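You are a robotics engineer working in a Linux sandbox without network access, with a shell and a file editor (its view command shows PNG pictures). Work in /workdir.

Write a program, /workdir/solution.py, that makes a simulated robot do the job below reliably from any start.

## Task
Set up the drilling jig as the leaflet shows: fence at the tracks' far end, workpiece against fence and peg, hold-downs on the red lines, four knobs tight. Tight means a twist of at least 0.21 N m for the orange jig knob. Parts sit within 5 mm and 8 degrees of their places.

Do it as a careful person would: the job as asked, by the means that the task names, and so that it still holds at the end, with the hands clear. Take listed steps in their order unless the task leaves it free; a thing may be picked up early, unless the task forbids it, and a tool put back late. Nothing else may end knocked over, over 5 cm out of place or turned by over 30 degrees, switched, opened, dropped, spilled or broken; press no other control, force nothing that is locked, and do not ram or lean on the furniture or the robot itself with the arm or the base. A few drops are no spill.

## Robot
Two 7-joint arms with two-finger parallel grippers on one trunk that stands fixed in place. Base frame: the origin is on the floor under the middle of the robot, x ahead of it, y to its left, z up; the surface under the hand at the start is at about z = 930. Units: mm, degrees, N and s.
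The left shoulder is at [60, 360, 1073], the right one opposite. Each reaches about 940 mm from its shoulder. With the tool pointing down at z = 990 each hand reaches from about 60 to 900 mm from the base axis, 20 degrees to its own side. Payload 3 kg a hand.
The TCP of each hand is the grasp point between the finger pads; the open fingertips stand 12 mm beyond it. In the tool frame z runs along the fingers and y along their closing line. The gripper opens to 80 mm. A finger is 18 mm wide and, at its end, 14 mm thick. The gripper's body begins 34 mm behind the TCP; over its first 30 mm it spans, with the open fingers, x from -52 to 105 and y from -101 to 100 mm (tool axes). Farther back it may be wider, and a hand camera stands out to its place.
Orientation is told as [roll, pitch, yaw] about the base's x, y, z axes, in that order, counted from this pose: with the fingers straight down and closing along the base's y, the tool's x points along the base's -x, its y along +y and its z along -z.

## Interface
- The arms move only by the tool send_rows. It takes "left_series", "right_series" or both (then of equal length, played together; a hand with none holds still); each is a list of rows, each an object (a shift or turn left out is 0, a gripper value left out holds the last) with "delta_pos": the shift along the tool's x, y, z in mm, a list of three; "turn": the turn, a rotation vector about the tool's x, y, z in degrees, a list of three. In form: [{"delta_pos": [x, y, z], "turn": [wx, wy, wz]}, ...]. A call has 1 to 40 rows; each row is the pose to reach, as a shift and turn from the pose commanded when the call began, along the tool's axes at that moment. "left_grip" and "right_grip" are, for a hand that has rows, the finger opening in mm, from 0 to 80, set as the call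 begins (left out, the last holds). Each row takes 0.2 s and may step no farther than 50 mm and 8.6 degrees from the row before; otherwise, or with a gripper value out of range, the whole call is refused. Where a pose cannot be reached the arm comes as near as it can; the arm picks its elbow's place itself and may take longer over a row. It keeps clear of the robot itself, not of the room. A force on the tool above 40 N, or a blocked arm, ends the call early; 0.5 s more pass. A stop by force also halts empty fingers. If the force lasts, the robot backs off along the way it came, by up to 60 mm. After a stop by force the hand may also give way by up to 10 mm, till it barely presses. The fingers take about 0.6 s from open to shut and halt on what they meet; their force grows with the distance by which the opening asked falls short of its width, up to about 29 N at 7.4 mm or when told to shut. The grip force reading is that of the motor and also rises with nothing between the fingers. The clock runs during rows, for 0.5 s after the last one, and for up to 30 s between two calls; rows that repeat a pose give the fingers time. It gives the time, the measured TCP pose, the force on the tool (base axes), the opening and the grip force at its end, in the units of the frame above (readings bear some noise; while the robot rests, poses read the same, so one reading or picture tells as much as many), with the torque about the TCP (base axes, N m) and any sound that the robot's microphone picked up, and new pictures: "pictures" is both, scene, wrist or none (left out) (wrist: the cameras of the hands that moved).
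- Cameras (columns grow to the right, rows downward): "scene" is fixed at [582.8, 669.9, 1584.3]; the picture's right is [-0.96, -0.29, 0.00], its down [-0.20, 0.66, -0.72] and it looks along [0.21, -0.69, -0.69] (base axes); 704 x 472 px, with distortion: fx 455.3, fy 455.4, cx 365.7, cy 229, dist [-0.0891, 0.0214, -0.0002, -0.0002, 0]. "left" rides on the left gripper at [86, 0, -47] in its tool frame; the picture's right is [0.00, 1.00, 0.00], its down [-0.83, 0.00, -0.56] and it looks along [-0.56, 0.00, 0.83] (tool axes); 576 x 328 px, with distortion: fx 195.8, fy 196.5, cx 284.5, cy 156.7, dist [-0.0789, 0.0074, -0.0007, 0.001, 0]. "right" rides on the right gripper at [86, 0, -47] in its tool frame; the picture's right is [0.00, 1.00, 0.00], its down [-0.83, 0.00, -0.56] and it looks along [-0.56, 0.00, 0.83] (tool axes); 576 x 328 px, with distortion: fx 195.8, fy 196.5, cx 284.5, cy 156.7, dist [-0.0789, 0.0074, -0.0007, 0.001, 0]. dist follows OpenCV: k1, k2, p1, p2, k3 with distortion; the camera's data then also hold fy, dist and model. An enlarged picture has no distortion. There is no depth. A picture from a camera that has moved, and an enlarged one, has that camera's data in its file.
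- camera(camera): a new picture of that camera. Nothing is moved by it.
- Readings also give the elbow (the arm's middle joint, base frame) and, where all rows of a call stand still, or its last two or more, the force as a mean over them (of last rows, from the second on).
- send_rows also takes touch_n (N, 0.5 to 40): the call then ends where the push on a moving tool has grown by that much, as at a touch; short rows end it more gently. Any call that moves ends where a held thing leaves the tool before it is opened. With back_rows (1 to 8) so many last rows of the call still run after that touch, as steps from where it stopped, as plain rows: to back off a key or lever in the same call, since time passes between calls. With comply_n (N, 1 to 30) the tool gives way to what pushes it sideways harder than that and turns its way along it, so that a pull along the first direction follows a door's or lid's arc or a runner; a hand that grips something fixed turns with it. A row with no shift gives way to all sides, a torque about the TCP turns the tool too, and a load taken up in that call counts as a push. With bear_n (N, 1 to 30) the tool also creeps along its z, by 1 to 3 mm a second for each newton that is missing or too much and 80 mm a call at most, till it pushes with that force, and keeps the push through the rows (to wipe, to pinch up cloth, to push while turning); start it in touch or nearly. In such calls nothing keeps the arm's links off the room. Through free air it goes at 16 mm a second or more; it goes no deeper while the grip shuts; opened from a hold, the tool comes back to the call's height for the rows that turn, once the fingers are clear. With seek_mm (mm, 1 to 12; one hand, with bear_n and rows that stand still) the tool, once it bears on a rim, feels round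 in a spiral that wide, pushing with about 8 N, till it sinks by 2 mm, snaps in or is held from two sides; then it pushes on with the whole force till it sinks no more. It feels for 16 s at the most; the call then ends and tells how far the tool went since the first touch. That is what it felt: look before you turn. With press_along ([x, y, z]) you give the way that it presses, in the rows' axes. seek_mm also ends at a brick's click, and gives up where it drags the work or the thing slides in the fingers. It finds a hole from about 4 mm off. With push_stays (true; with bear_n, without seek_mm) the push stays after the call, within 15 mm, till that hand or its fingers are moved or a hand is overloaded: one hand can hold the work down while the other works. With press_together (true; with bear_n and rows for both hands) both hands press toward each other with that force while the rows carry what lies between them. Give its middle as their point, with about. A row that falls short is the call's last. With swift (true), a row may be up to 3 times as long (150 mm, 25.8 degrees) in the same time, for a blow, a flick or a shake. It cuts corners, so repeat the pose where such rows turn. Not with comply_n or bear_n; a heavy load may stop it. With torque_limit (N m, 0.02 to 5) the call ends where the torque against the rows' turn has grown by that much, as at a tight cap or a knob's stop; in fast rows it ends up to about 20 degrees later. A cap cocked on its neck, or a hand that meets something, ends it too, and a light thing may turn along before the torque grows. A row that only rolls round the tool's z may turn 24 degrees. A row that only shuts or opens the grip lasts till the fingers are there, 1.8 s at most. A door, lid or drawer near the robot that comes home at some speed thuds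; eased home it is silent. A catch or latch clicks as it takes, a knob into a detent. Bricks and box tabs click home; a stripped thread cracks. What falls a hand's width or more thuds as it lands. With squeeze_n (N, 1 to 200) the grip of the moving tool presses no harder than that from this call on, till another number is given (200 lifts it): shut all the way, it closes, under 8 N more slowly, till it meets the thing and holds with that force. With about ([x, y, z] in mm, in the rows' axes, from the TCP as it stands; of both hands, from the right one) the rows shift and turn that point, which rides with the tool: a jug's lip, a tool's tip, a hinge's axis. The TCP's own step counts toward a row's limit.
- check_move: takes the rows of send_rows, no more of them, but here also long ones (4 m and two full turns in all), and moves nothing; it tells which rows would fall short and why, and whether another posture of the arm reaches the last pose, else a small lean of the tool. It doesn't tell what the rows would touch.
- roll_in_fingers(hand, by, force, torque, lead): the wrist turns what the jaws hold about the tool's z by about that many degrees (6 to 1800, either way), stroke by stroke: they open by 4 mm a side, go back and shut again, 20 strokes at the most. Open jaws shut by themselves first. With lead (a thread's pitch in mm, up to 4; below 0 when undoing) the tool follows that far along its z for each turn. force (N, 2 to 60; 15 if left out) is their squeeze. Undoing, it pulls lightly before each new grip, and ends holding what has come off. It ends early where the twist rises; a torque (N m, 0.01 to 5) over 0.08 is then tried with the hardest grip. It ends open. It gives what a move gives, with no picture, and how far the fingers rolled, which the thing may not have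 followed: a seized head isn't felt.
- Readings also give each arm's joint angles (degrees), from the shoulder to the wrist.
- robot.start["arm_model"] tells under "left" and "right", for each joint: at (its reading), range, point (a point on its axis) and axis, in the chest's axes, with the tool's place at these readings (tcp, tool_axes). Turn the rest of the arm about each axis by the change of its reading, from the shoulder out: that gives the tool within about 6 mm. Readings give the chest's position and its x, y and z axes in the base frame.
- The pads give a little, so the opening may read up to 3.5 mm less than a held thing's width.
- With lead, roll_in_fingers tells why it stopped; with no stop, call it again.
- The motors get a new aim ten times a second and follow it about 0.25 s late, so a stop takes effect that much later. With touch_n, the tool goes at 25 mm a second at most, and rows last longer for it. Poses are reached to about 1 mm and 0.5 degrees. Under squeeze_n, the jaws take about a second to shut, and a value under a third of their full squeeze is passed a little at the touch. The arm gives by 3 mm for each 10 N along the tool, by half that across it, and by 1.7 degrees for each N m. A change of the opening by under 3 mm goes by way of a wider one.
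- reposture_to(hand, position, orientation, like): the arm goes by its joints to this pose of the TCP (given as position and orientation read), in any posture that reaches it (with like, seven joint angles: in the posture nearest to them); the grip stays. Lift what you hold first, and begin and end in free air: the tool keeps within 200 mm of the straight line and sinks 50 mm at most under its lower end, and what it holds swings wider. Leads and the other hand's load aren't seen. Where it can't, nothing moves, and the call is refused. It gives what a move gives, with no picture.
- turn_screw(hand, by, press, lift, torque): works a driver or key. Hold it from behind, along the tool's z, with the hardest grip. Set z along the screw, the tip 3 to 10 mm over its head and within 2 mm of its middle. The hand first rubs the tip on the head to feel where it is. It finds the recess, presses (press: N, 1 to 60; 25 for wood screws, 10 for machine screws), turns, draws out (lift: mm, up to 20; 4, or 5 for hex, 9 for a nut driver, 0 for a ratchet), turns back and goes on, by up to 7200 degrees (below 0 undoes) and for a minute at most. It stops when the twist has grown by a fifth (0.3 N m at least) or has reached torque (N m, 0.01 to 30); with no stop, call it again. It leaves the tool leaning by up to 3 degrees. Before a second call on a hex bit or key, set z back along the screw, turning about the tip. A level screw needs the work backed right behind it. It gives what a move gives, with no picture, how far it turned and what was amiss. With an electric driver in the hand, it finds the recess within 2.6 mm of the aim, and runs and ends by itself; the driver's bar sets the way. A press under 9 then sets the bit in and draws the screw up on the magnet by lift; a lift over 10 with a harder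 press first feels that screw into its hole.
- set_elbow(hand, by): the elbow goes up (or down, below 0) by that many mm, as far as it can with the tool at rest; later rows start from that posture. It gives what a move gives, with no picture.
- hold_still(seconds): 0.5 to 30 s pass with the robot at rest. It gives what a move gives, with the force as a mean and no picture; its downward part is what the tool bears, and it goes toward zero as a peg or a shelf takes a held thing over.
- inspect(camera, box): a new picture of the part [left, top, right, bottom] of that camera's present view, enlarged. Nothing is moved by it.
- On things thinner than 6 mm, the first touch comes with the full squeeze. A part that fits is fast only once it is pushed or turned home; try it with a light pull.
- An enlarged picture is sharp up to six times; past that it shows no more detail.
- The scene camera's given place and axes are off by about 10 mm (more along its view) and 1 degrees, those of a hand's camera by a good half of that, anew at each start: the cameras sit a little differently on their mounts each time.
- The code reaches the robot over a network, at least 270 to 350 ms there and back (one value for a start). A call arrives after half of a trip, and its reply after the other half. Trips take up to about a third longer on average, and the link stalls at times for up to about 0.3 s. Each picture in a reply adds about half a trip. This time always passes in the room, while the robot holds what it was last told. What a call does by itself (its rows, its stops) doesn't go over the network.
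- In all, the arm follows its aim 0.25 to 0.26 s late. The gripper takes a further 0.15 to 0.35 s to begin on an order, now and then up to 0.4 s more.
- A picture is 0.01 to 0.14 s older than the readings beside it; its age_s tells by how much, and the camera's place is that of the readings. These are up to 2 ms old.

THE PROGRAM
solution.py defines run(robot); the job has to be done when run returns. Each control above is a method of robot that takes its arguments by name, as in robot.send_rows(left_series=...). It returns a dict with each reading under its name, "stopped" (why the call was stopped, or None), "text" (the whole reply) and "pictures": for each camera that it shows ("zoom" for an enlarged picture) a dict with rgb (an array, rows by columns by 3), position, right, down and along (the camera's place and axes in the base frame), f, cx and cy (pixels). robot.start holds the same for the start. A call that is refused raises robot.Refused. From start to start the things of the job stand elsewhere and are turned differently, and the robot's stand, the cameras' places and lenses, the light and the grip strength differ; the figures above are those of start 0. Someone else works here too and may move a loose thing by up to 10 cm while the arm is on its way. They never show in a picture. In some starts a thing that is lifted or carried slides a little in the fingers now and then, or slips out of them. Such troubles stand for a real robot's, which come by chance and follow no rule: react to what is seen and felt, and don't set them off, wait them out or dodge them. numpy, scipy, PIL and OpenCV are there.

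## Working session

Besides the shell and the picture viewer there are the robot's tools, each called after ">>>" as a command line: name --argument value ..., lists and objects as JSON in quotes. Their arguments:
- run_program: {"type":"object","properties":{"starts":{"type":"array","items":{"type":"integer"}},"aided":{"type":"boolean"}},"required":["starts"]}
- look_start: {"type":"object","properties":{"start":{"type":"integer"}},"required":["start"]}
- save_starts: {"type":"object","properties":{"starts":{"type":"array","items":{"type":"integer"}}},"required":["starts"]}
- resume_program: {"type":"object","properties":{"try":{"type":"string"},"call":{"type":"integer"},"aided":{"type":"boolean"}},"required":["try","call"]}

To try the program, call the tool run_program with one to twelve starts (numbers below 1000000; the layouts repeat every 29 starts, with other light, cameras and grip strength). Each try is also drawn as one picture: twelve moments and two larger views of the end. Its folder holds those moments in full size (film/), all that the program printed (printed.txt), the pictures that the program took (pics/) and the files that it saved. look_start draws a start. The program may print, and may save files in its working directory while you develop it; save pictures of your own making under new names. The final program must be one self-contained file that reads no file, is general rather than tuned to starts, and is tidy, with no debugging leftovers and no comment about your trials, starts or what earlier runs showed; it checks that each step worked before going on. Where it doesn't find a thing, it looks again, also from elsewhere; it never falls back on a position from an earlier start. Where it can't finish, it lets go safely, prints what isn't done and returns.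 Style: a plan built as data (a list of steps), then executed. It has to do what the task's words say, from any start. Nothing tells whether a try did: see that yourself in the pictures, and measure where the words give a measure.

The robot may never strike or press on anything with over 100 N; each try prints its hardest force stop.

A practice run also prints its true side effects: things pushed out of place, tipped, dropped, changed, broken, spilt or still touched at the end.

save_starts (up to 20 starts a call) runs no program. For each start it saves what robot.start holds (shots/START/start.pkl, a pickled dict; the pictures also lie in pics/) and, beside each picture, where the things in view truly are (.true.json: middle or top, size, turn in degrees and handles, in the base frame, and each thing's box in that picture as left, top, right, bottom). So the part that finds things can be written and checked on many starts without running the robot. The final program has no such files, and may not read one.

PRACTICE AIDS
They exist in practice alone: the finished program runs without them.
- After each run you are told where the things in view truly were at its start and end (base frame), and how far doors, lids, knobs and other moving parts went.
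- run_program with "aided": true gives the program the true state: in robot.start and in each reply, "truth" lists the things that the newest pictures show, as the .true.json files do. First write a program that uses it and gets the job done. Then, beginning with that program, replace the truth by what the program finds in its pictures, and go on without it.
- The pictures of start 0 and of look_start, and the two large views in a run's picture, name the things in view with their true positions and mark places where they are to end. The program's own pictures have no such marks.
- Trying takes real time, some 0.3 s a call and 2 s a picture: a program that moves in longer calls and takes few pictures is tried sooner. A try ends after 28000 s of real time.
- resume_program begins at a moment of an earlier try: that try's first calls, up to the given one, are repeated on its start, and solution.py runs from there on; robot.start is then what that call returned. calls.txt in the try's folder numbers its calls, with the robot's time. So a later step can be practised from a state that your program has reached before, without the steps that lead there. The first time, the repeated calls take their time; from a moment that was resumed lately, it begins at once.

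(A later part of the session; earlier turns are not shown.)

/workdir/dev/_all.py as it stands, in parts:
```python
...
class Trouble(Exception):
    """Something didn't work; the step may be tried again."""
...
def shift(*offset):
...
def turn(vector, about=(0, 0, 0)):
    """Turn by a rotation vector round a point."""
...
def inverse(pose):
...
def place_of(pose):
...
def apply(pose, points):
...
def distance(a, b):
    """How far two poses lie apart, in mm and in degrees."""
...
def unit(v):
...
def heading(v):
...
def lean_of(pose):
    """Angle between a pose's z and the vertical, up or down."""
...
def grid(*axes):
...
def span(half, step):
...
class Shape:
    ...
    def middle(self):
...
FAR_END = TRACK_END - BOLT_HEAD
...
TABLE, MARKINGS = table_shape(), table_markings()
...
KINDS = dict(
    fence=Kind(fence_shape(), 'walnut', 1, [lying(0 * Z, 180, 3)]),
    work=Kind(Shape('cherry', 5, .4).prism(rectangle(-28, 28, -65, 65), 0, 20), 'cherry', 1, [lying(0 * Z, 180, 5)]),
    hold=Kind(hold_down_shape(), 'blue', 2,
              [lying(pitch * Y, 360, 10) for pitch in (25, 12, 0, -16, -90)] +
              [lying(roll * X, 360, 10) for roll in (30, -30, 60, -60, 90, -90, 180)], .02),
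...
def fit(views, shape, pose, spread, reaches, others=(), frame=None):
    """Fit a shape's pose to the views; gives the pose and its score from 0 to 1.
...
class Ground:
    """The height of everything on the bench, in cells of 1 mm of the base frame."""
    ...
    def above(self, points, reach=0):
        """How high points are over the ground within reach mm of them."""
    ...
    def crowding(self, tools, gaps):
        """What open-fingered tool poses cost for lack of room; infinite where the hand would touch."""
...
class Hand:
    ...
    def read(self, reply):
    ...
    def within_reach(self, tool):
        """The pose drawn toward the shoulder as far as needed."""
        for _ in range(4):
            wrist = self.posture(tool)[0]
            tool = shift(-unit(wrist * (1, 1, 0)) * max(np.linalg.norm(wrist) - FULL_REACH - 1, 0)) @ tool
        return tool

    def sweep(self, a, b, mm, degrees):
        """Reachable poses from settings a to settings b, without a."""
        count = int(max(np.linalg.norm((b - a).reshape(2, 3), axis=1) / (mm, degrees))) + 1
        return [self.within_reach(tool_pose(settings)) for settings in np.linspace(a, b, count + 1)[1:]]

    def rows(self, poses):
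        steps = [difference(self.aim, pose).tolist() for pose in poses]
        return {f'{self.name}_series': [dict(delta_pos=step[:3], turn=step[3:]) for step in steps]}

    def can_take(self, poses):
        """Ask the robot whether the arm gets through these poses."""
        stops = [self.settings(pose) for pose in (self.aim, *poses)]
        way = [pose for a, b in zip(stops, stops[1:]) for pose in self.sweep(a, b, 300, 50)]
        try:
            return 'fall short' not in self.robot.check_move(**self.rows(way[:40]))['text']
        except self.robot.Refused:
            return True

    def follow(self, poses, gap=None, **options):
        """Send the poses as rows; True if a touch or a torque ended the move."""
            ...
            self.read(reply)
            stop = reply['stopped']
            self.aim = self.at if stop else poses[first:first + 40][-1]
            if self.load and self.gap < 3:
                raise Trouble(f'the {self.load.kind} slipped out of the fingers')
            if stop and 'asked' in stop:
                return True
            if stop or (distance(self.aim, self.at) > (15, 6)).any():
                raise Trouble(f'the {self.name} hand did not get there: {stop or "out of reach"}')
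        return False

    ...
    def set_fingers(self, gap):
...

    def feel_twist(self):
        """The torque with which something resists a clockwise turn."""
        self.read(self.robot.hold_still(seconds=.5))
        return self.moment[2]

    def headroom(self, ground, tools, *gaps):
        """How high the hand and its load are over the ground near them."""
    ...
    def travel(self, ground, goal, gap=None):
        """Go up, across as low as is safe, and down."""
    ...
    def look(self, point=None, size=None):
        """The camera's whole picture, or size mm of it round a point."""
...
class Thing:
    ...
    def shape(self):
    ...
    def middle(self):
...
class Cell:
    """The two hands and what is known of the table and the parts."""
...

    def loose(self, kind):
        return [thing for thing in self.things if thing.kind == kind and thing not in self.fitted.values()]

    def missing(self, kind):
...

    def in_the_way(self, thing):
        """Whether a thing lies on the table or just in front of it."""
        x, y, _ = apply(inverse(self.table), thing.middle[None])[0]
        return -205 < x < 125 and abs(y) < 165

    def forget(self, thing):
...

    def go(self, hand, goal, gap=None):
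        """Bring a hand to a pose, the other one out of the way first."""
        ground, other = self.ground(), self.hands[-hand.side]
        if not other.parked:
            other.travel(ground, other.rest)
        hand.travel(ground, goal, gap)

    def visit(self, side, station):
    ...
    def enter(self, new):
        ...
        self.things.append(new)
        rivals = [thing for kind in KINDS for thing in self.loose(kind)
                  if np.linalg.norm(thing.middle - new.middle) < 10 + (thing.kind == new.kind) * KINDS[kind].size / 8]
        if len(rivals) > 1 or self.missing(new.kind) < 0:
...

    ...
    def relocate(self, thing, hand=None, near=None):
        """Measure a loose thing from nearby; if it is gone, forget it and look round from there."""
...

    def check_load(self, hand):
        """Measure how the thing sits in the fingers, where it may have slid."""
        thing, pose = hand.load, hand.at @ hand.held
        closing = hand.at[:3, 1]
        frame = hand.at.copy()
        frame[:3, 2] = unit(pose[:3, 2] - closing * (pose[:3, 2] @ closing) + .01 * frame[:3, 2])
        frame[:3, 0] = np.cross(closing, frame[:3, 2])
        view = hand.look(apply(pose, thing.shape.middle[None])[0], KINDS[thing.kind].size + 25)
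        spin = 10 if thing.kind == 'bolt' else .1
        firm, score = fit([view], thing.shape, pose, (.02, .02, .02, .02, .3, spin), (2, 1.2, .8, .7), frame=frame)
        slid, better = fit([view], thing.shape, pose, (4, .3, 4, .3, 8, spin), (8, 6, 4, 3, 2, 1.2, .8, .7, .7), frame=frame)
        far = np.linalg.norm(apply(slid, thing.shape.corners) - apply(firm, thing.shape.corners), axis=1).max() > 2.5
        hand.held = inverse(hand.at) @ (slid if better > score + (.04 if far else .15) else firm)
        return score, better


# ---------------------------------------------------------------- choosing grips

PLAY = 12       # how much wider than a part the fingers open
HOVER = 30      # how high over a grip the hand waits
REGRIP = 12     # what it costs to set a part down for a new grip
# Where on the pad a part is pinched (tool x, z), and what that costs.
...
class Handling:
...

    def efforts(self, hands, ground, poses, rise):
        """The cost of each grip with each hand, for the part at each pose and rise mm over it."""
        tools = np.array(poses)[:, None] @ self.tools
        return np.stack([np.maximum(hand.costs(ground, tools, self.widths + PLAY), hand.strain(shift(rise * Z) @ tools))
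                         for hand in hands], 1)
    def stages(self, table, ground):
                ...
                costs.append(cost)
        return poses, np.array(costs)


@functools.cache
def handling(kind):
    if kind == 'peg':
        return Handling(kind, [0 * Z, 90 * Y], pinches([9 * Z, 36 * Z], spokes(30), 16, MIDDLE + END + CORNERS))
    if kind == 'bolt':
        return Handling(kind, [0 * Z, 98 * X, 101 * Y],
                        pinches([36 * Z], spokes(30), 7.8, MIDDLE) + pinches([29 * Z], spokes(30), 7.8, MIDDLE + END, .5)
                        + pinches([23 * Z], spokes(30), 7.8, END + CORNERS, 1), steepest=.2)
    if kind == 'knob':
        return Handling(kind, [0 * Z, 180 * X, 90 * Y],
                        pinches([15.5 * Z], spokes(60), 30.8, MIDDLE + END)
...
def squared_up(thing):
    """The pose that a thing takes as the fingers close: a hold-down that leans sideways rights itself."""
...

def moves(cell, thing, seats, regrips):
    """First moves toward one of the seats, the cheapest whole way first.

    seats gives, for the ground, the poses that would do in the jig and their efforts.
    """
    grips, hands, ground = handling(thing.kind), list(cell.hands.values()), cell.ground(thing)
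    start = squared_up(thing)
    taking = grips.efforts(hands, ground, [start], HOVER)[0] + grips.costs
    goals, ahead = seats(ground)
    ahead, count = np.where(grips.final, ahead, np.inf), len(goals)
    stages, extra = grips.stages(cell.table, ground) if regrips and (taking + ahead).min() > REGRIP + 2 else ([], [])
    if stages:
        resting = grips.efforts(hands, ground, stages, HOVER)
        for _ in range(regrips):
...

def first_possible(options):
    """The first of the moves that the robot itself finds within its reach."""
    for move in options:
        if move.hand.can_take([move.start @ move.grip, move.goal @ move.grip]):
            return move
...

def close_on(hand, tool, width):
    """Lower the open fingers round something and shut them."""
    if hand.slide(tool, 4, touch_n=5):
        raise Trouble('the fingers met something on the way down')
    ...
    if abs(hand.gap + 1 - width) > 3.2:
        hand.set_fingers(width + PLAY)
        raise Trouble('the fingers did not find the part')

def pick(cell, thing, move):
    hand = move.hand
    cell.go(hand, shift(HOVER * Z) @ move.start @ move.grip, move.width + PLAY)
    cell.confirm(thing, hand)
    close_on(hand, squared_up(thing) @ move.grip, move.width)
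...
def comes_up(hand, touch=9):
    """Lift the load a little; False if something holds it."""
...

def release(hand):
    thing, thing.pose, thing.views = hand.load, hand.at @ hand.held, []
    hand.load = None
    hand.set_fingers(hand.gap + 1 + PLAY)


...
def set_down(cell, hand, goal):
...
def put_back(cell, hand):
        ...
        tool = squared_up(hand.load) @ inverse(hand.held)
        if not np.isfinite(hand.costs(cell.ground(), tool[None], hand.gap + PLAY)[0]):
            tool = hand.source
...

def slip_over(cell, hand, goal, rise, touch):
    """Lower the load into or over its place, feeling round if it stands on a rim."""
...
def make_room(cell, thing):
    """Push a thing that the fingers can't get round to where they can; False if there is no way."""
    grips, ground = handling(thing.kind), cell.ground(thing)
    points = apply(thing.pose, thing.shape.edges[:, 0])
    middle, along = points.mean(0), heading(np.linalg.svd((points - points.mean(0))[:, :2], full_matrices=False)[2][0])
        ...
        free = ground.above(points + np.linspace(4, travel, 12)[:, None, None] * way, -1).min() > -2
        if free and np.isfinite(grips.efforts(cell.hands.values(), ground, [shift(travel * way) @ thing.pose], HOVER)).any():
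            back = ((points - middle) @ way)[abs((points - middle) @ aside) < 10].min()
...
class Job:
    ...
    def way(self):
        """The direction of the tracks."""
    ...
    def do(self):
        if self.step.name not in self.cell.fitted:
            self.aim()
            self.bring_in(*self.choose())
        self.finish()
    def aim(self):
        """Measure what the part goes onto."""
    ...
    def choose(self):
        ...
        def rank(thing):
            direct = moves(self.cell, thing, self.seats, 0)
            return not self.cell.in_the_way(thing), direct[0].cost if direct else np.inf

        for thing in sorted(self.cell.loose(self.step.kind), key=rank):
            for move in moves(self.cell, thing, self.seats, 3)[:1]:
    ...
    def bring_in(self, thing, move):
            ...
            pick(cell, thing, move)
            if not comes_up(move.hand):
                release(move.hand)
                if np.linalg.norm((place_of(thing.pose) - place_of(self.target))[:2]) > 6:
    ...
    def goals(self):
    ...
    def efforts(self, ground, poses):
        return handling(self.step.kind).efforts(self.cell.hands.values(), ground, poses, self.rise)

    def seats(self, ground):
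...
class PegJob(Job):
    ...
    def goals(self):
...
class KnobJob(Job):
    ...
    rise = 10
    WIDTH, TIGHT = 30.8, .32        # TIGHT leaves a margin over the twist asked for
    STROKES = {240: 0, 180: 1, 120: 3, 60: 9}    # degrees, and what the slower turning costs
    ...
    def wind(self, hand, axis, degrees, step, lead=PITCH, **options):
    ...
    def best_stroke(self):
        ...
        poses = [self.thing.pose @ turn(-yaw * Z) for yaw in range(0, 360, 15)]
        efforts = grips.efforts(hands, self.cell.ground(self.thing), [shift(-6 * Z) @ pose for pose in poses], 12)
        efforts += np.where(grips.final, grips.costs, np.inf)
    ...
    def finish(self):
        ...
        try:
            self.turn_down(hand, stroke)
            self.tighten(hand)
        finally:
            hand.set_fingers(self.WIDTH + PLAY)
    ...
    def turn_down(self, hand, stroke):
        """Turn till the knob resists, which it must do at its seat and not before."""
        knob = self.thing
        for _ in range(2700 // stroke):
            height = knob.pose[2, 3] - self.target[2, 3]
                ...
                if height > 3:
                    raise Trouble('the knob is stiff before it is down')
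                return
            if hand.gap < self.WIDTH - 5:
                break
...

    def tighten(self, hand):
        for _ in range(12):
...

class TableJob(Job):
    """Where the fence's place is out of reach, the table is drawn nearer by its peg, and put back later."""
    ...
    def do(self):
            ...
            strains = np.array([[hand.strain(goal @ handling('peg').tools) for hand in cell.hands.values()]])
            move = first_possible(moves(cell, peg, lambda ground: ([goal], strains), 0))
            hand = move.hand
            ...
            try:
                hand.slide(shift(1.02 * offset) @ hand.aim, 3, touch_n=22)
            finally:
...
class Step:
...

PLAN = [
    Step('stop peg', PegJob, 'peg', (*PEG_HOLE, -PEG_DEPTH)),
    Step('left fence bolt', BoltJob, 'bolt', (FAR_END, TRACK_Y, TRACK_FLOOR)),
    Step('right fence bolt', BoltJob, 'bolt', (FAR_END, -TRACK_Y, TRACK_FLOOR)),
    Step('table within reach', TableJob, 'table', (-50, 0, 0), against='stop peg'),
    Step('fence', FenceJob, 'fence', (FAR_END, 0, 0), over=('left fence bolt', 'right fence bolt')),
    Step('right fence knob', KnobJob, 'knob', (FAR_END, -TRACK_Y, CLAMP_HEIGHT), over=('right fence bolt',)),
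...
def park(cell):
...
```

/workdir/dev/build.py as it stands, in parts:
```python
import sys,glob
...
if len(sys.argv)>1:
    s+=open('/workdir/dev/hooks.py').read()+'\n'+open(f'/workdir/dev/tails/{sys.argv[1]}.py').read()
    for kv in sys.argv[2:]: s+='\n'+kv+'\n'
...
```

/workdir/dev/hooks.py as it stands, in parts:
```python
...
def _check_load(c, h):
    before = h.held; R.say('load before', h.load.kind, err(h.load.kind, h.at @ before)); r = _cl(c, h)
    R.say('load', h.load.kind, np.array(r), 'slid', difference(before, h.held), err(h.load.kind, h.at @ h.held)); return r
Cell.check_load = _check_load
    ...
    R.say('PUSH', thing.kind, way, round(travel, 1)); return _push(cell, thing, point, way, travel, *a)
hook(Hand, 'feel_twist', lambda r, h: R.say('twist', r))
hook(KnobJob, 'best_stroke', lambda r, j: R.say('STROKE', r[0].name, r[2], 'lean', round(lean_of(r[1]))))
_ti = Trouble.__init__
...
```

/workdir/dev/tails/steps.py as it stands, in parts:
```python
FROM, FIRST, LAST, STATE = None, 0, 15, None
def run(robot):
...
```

```bash
cd /workdir; python3 - <<'EOF'
import re
def sub(f,a,b,n=1):
    s=open(f).read(); assert s.count(a)>=1,(f,a); assert n==0 or s.count(a)==n,(f,a,s.count(a)); open(f,'w').write(s.replace(a,b))
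E,F,G,H,I,J=['src/'+x+'.py' for x in('e_hand','f_cell','g_plan','h_skills','i_jobs','j_run')]
sub(E,'''            stop = reply['stopped']
            self.aim = self.at if stop else poses[first:first + 40][-1]
            if self.load and self.gap < 3:
                raise Trouble(f'the {self.load.kind} slipped out of the fingers')
            if stop and 'asked' in stop:
                return True
            if stop or (distance(self.aim, self.at) > (15, 6)).any():
                raise''','''            stop, last = reply['stopped'], poses[first:first + 40][-1]
            missed = (distance(last, self.at) > (15, 6)).any()
            self.aim = self.at if stop or missed or 'out of reach' in reply['text'] else last
            if self.load and self.gap < 3:
                raise Trouble(f'the {self.load.kind} slipped out of the fingers')
            if stop and 'asked' in stop:
                return True
            if stop or missed:
                raise''')
sub(E,'''    def feel_twist(self):
        """The torque with which something resists a clockwise turn."""
        self.read(self.robot.hold_still(seconds=.5))
        return self.moment[2]

''','')
sub(F,'''    def go(self, hand, goal, gap=None):
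        """Bring a hand to a pose, the other one out of the way first."""
        ground, other = self.ground(), self.hands[-hand.side]
        if not other.parked:
            other.travel(ground, other.rest)
        hand.travel(ground, goal, gap)
''','''    def park(self, hand):
        if not hand.parked:
            hand.travel(self.ground(), hand.rest)

    def go(self, hand, goal, gap=None):
        """Bring a hand to a pose, the other one out of the way first."""
        self.park(self.hands[-hand.side])
        hand.travel(self.ground(), goal, gap)
''')
sub(F,'''    def loose(self, kind):
        return [thing for thing in self.things if thing.kind == kind and thing not in self.fitted.values()]
''','''    def loose(self, *kinds):
        return [thing for thing in self.things if thing.kind in kinds and thing not in self.fitted.values()]
''')
sub(F,'''    def in_the_way(self, thing):
        """Whether a thing lies on the table or just in front of it."""
        x, y, _ = apply(inverse(self.table), thing.middle[None])[0]
        return -205 < x < 125 and abs(y) < 165
''','''    def on_table(self, thing, apron=0):
        """Whether a thing lies on the table, or up to apron mm in front of it."""
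        x, y, _ = apply(inverse(self.table), thing.middle[None])[0]
        return -120 - apron < x < 120 and abs(y) < 150 + apron / 5
''')
sub(F,"rivals = [thing for kind in KINDS for thing in self.loose(kind)\n                  if np.linalg.norm(thing.middle - new.middle) < 10 + (thing.kind == new.kind) * KINDS[kind].size / 8]",
      "rivals = [thing for thing in self.loose(*KINDS)\n                  if np.linalg.norm(thing.middle - new.middle) < 10 + (thing.kind == new.kind) * KINDS[new.kind].size / 8]")
s=open(F).read(); i=s.index('    def check_load(self, hand):')
open(F,'w').write(s[:i]+'''    def check_load(self, hand):
        """Look at how the thing sits in the fingers. It counts as slid or swung only if that fits clearly better."""
        thing, pose = hand.load, hand.at @ hand.held
        closing, frame = hand.at[:3, 1], hand.at.copy()
        frame[:3, 2] = unit(pose[:3, 2] - closing * (pose[:3, 2] @ closing) + .01 * frame[:3, 2])
        frame[:3, 0] = np.cross(closing, frame[:3, 2])
        view = hand.look(apply(pose, thing.shape.middle[None])[0], KINDS[thing.kind].size + 25)
        spin, reaches = 10 if thing.kind == 'bolt' else .1, (6, 4, 3, 2, 1.2, .8, .7, .7)
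        firm, score = fit([view], thing.shape, pose, (.15, .15, .15, .15, .3, spin), reaches[3:], frame=frame)
        options = [(score, firm if thing.kind == 'bolt' else pose)]
        for swing, play, doubt in [(0, .5, .2)] + [(swing, 3, .27) for swing in (0, 4, -4, 10, -10)]:
            start = turn(swing * closing, place_of(frame)) @ pose
            slid, score = fit([view], thing.shape, start, (4, .3, 4, .3, play, spin), reaches, frame=frame)
            options.append((score - doubt, slid))
        hand.held = inverse(hand.at) @ max(options, key=lambda option: option[0])[1]
''')
# planning
sub(G,"PLAY = 12       # how much wider than a part the fingers open\nHOVER = 30      # how high over a grip the hand waits\nREGRIP = 12     # what it costs to set a part down for a new grip",
      "PLAY, LEAST_PLAY = 12, 7    # how much wider than a part the fingers open\nHOVER = 30                  # how high over a grip the hand waits\nREGRIP = 12                 # what it costs to set a part down for a new grip")
sub(G,'''    def efforts(self, hands, ground, poses, rise):''','''    def efforts(self, hands, ground, poses, rise=HOVER, play=LEAST_PLAY):''')
sub(G,"self.widths + PLAY), hand","self.widths + play), hand")
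sub(G,'''        return poses, np.array(costs)

''','''        return poses, np.array(costs)

    def lay_bys(self, board, ground, near):
        """Poses in which the part rests in the clear beside the table, at the two spots nearest to a point."""
        reach = np.linalg.norm(self.shape.corners - self.shape.middle, axis=1).max()
        spots = apply(board, grid(range(-110, 50, 20), [y for y in range(-450, 451, 20) if abs(y) > 220], [0]))
        spots[:, 2] -= ground.above(spots)
        under, round_it = (ground.above(spots[:, None] + grid(span(half, 5), span(half, 5), [0])) for half in (reach, reach + 25))
        spots = sorted(spots[(under.max(1) < 1) & (round_it.min(1) > -1)], key=lambda spot: np.linalg.norm(spot - near))
        poses = [turn(yaw * Z) @ rest @ shift(-self.shape.middle) for rest in self.rests for yaw in range(0, 360, 30)]
        return [shift(spot - apply(pose, self.shape.corners)[:, 2].min() * Z) @ pose for spot in spots[:2] for pose in poses]

''')
sub(G,'''def moves(cell, thing, seats, regrips):
    """First moves toward one of the seats, the cheapest whole way first.

    seats gives, for the ground, the poses that would do in the jig and their efforts.
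    """''','''def can_be_taken(cell, thing, ground, pose=None):
    pose = squared_up(thing) if pose is None else pose
    return np.isfinite(handling(thing.kind).efforts(cell.hands.values(), ground, [pose])).any()


def moves(cell, thing, seats, regrips):
    """First moves toward one of the seats, the cheapest whole way first.

    seats gives, for the ground, the poses that would do and their efforts.
    """''')
sub(G,"grips.efforts(hands, ground, [start], HOVER)[0]","grips.efforts(hands, ground, [start])[0]")
sub(G,"    ahead, count = np.where(grips.final, ahead, np.inf), len(goals)\n","    count = len(goals)\n")
sub(G,"grips.efforts(hands, ground, stages, HOVER)","grips.efforts(hands, ground, stages)")
sub(G,'''def first_possible(options):
    """The first of the moves that the robot itself finds within its reach."""
    for move in options:
''','''def first_possible(cell, options):
    """The first of the moves that the robot itself finds within its reach, with the other hand out of the way."""
    for move in options:
        cell.park(cell.hands[-move.hand.side])
''')
# skills
sub(H,'''def close_on(hand, tool, width):
    """Lower the open fingers round something and shut them."""
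    if hand''','''def opening(ground, tool, width):
    """How far the fingers open round a part: less where there is little room."""
    gaps = width + np.linspace(PLAY, LEAST_PLAY, 4)
    return gaps[np.r_[np.isfinite(ground.crowding(np.array([tool] * 3), gaps[:3] + 2)), True].argmax()]


def close_on(hand, tool, width):
    """Lower the open fingers round something and shut them."""
    gap = hand.gap
    if hand''')
sub(H,"        hand.set_fingers(width + PLAY)\n        raise Trouble('the fingers did not find the part')","        hand.set_fingers(gap)\n        raise Trouble('the fingers did not find the part')")
sub(H,'''    hand = move.hand
    cell.go(hand, shift(HOVER * Z) @ move.start @ move.grip, move.width + PLAY)
''','''    hand, tool = move.hand, move.start @ move.grip
    cell.go(hand, shift(HOVER * Z) @ tool, opening(cell.ground(thing), tool, move.width))
''')
sub(H,'''def release(hand):
    thing, thing.pose, thing.views = hand.load, hand.at @ hand.held, []
    hand.load = None
    hand.set_fingers(hand.gap + 1 + PLAY)
''','''def release(cell, hand):
    gap = opening(cell.ground(), hand.at, hand.gap + 1)
    hand.load.pose, hand.load.views = hand.at @ hand.held, []
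    hand.load = None
    hand.set_fingers(gap)
''')
sub(H,"release(hand)","release(cell, hand)",0)
sub(H,"hand.gap + PLAY)[0]","hand.gap + LEAST_PLAY)[0]")
sub(H,'''def slip_over(''','''def take(cell, thing, seats, regrips, guess):
    """Look closely at a thing from where a guessed move would take it, then plan again and grip it; gives the move."""
    if not cell.relocate(thing, guess.hand, guess.start @ guess.grip):
        raise Trouble(f'the {thing.kind} is no longer where it lay')
    move = first_possible(cell, moves(cell, thing, seats, regrips))
    pick(cell, thing, move)
    return move


def set_aside(cell, thing):
    """Put a loose thing down in the clear beside the table; False if there is no way to."""
    grips = handling(thing.kind)
    poses = grips.lay_bys(cell.board[1], cell.ground(thing), thing.middle)

    def seats(ground):
        return poses, grips.efforts(cell.hands.values(), ground, poses) + lean_of(np.array(poses))[:, None, None] / 20

    for guess in moves(cell, thing, seats, 0)[:1] if poses else []:
        move = take(cell, thing, seats, 0, guess)
        if not comes_up(move.hand):
            raise Trouble(f'the {thing.kind} does not come up')
        set_down(cell, move.hand, move.goal)
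        return True
    return False


def slip_over(''')
sub(H,"    grips, ground = handling(thing.kind), cell.ground(thing)\n    points = apply","    ground = cell.ground(thing)\n    points = apply")
sub(H,"np.isfinite(grips.efforts(cell.hands.values(), ground, [shift(travel * way) @ thing.pose], HOVER)).any():","can_be_taken(cell, thing, ground, shift(travel * way) @ thing.pose):")
# jobs
sub(I,'''            self.aim()
            self.bring_in''','''            for thing in self.cell.loose(*set(KINDS) - {self.step.kind}):
                if self.cell.on_table(thing):
                    set_aside(self.cell, thing)
            self.aim()
            self.bring_in''')
s=open(I).read(); i=s.index("        for thing in sorted(self.cell.loose(self.step.kind), key=rank):"); j=s.index("            if not comes_up(move.hand):")
open(I,'w').write(s[:i]+'''        for _ in range(4):
            for thing in sorted(self.cell.loose(self.step.kind), key=rank):
                for move in moves(self.cell, thing, self.seats, 3)[:1]:
                    return thing, move
            if not any(self.free(thing) for thing in self.cell.loose(self.step.kind)):
                break
        raise Trouble(f'there is no {self.step.kind} that can be taken')

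    def free(self, thing):
        """Make room round a thing, or else at its goal; False if there is nothing to be done."""
        cell, place = self.cell, place_of(self.goals()[0])
        if not can_be_taken(cell, thing, cell.ground(thing)):
            if not cell.relocate(thing) or can_be_taken(cell, thing, cell.ground(thing)) or make_room(cell, thing):
                return True
            place = thing.middle
        spans = {other: np.linalg.norm(other.middle - place) for other in cell.loose(*KINDS) if other is not thing}
        return any(set_aside(cell, other) for other in sorted(spans, key=spans.get) if spans[other] < 140)

    def bring_in(self, thing, move):
        """Take a part and seat it in the jig, with new grips on the way where needed."""
        cell = self.cell
        for _ in range(6):
            move = take(cell, thing, self.seats, 3, move)
'''+s[j:])
sub(I,"not self.cell.in_the_way(thing)","not self.cell.on_table(thing, 85)")
sub(I,"release(move.hand)","release(cell, move.hand)")
sub(I,"        release(hand)","        release(self.cell, hand)")
sub(I,'''        return handling(self.step.kind).efforts(self.cell.hands.values(), ground, poses, self.rise)
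''','''        grips = handling(self.step.kind)
        return np.where(grips.final, grips.efforts(self.cell.hands.values(), ground, poses, self.rise), np.inf)
''')
sub(I,"    WIDTH, TIGHT = 30.8, .32        # TIGHT leaves a margin over the twist asked for","    WIDTH, TIGHT = 30.8, .45        # TIGHT is read while turning; about half of it stays")
sub(I,"for pose in poses], 12)","for pose in poses], 12, PLAY)")
sub(I,'''            self.turn_down(hand, stroke)
            self.tighten(hand)
''','''            self.tighten(hand, self.turn_down(hand, stroke))
''')
sub(I,'''which it must do at its seat and not before."""
        knob = self.thing
''','''which it must do at its seat and not before; gives what is left of the stroke."""
        knob, start = self.thing, heading(hand.at[:, 1])
''')
sub(I,'''                    raise Trouble('the knob is stiff before it is down')
                return
''','''                    raise Trouble('the knob is stiff before it is down')
                return stroke + 30 - (start - heading(hand.at[:, 1]) + 30) % 360
''')
s=open(I).read(); i=s.index("    def tighten(self, hand):"); j=s.index("class TableJob")
open(I,'w').write(s[:i]+'''    def tighten(self, hand, room):
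        """Turn on in small steps till the twist is high enough, or so high that the knob's lobes spread the fingers."""
        axis, twists, gaps = place_of(self.thing.pose), [], []
        for _ in range(20):
            if room < 0:
                self.wind(hand, axis, -60, 24, 0, gap=self.WIDTH + PLAY)
                hand.set_fingers(0)
                room += 60
            self.wind(hand, axis, 6, 3, 0)
            room -= 6
            twists.append(hand.moment[2])
            gaps.append(hand.gap)
            if len(twists) > 2 and np.mean(twists[-3:]) > self.TIGHT * (.6 if hand.gap > min(gaps) + .7 else 1):
                return
        raise Trouble('the knob does not get tight')


class ClearJob(Job):
    """What lies behind the table is fetched before the fence and its knobs would shut it in."""

    def do(self):
        cell = self.cell
        row = [step.job(cell, step) for step in PLAN if step.place[0] == FAR_END]
        built = [(KINDS[job.step.kind].shape, job.target) for job in row]
        for thing in cell.loose('bolt', 'knob', 'hold'):
            if not can_be_taken(cell, thing, Ground(cell.base, [(TABLE, cell.table), *built])):
                set_aside(cell, thing)


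'''+s[j:])
sub(I,"first_possible(moves(cell, peg,","first_possible(cell, moves(cell, peg,")
sub(I,"touch_n=22","touch_n=34")
sub(J,'''PLAN = [
''','''PLAN = [
    Step('parts behind the table', ClearJob, 'table', (0, 0, 0)),
''')
sub(J,'''    Step('fence', FenceJob''','''    Step('parts still behind the table', ClearJob, 'table', (0, 0, 0)),
    Step('fence', FenceJob''')
sub('dev/hooks.py',"hook(Hand, 'feel_twist', lambda r, h: R.say('twist', r))\n","hook(None, 'set_aside', lambda r, c, t: R.say('ASIDE', r, t.kind, t.middle))\n")
sub('dev/hooks.py',"np.array(r), 'slid'","'slid'")
sub('dev/tails/steps.py',"None, 0, 15, None","None, 0, 17, None")
EOF
python3 dev/build.py steps "LAST=0"; cd dev; cat > t24.py <<'EOF'
from ld import *
C=cases(); rng=np.random.default_rng(0); cell=Cell.__new__(Cell)
for i,c in enumerate(C):
    h=c['h']; base=c['held']; o=[]; sh=KINDS[c['kind']].shape
    for d in ((0,0,0),(0,2.5,0),(1.5,4,3),(-1,2,-6)):
        h.held=shift(-d[0],0,-d[1])@turn(-d[2]*Y)@base; rp._cl(cell,h)
        o.append(f"{np.linalg.norm(apply(h.held,sh.corners)-apply(base,sh.corners),axis=1).max():.1f}")
    print(i,c['kind'],*o,end=' | ')
EOF
time python3 t24.py
```

```text
2065 lines
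0 peg 0.0 1.2 1.8 1.0 | 1 bolt 0.1 1.5 6.2 1.2 | 2 bolt 0.4 1.3 1.9 1.6 | 3 fence 0.0 2.0 13.9 2.1 | 4 knob 0.0 0.6 1.0 0.8 | 5 knob 1.9 1.9 2.8 2.6 | 6 bolt 0.2 1.3 3.1 1.1 | 7 bolt 0.5 2.6 5.9 0.9 | 8 work 0.0 0.7 0.7 0.7 | 9 hold 0.0 0.7 0.9 0.9 | 10 hold 0.0 0.4 0.5 0.5 | 11 knob 0.0 0.5 0.5 0.5 | 12 knob 0.0 0.8 1.2 1.4 | 13 peg 0.0 1.3 3.2 3.7 | 14 peg 0.0 2.8 3.9 3.9 | 15 peg 0.0 5.8 5.1 3.7 | 16 peg 0.0 1.2 1.9 6.6 | 17 bolt 1.9 1.8 2.3 2.0 | 18 bolt 0.4 1.4 2.7 1.4 | 19 bolt 0.4 1.3 4.2 1.3 | 20 fence 0.0 1.2 1.4 1.5 | 21 knob 0.0 0.8 3.2 4.7 | 22 knob 0.0 0.8 5.2 4.4 | 23 knob 0.0 0.9 5.2 4.0 | 24 peg 0.0 0.7 2.3 1.5 | 25 bolt 0.5 1.5 4.3 1.3 | 26 bolt 0.3 1.6 3.4 1.4 | 27 fence 0.0 1.0 2.0 1.6 | 28 fence 0.0 2.5 13.9 18.3 | 29 fence 10.2 10.2 10.6 10.2 | 30 fence 9.5 9.5 10.1 9.5 | 31 knob 0.0 1.0 5.3 1.5 | 32 knob 0.0 0.3 1.6 0.6 | 33 knob 0.0 0.7 5.3 2.0 | 34 bolt 0.4 1.3 5.9 1.0 | 35 bolt 0.2 1.6 5.7 1.6 | 36 work 0.0 0.7 0.7 0.7 | 37 hold 0.0 0.3 5.0 0.3 | 38 hold 0.0 1.4 1.8 6.0 | 39 hold 0.0 0.5 8.2 0.5 | 40 knob 0.0 0.3 0.5 0.4 | 41 knob 0.0 0.8 0.8 0.8 | /workdir/dev/_all.py:392: RuntimeWarning: Mean of empty slice.
  return Outline(points, pixels, normals, scale, shape.tones[keep] * free, weight, seen.mean())
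numpy/_core/_methods.py:144: RuntimeWarning: invalid value encountered in scalar divide
  ret = ret.dtype.type(ret / rcount)

real	0m34.510s
user	0m34.417s
sys	0m0.252s
```

```bash
cd /workdir; sed -i 's/\[(swing, 3, .27) for/[(swing, 3, .23) for/' src/f_cell.py; sed -i 's/weight, seen.mean())/weight, seen.sum() \/ max(len(seen), 1))/' src/c_vision.py; python3 dev/build.py steps "LAST=0"
```

```text
2065 lines
```

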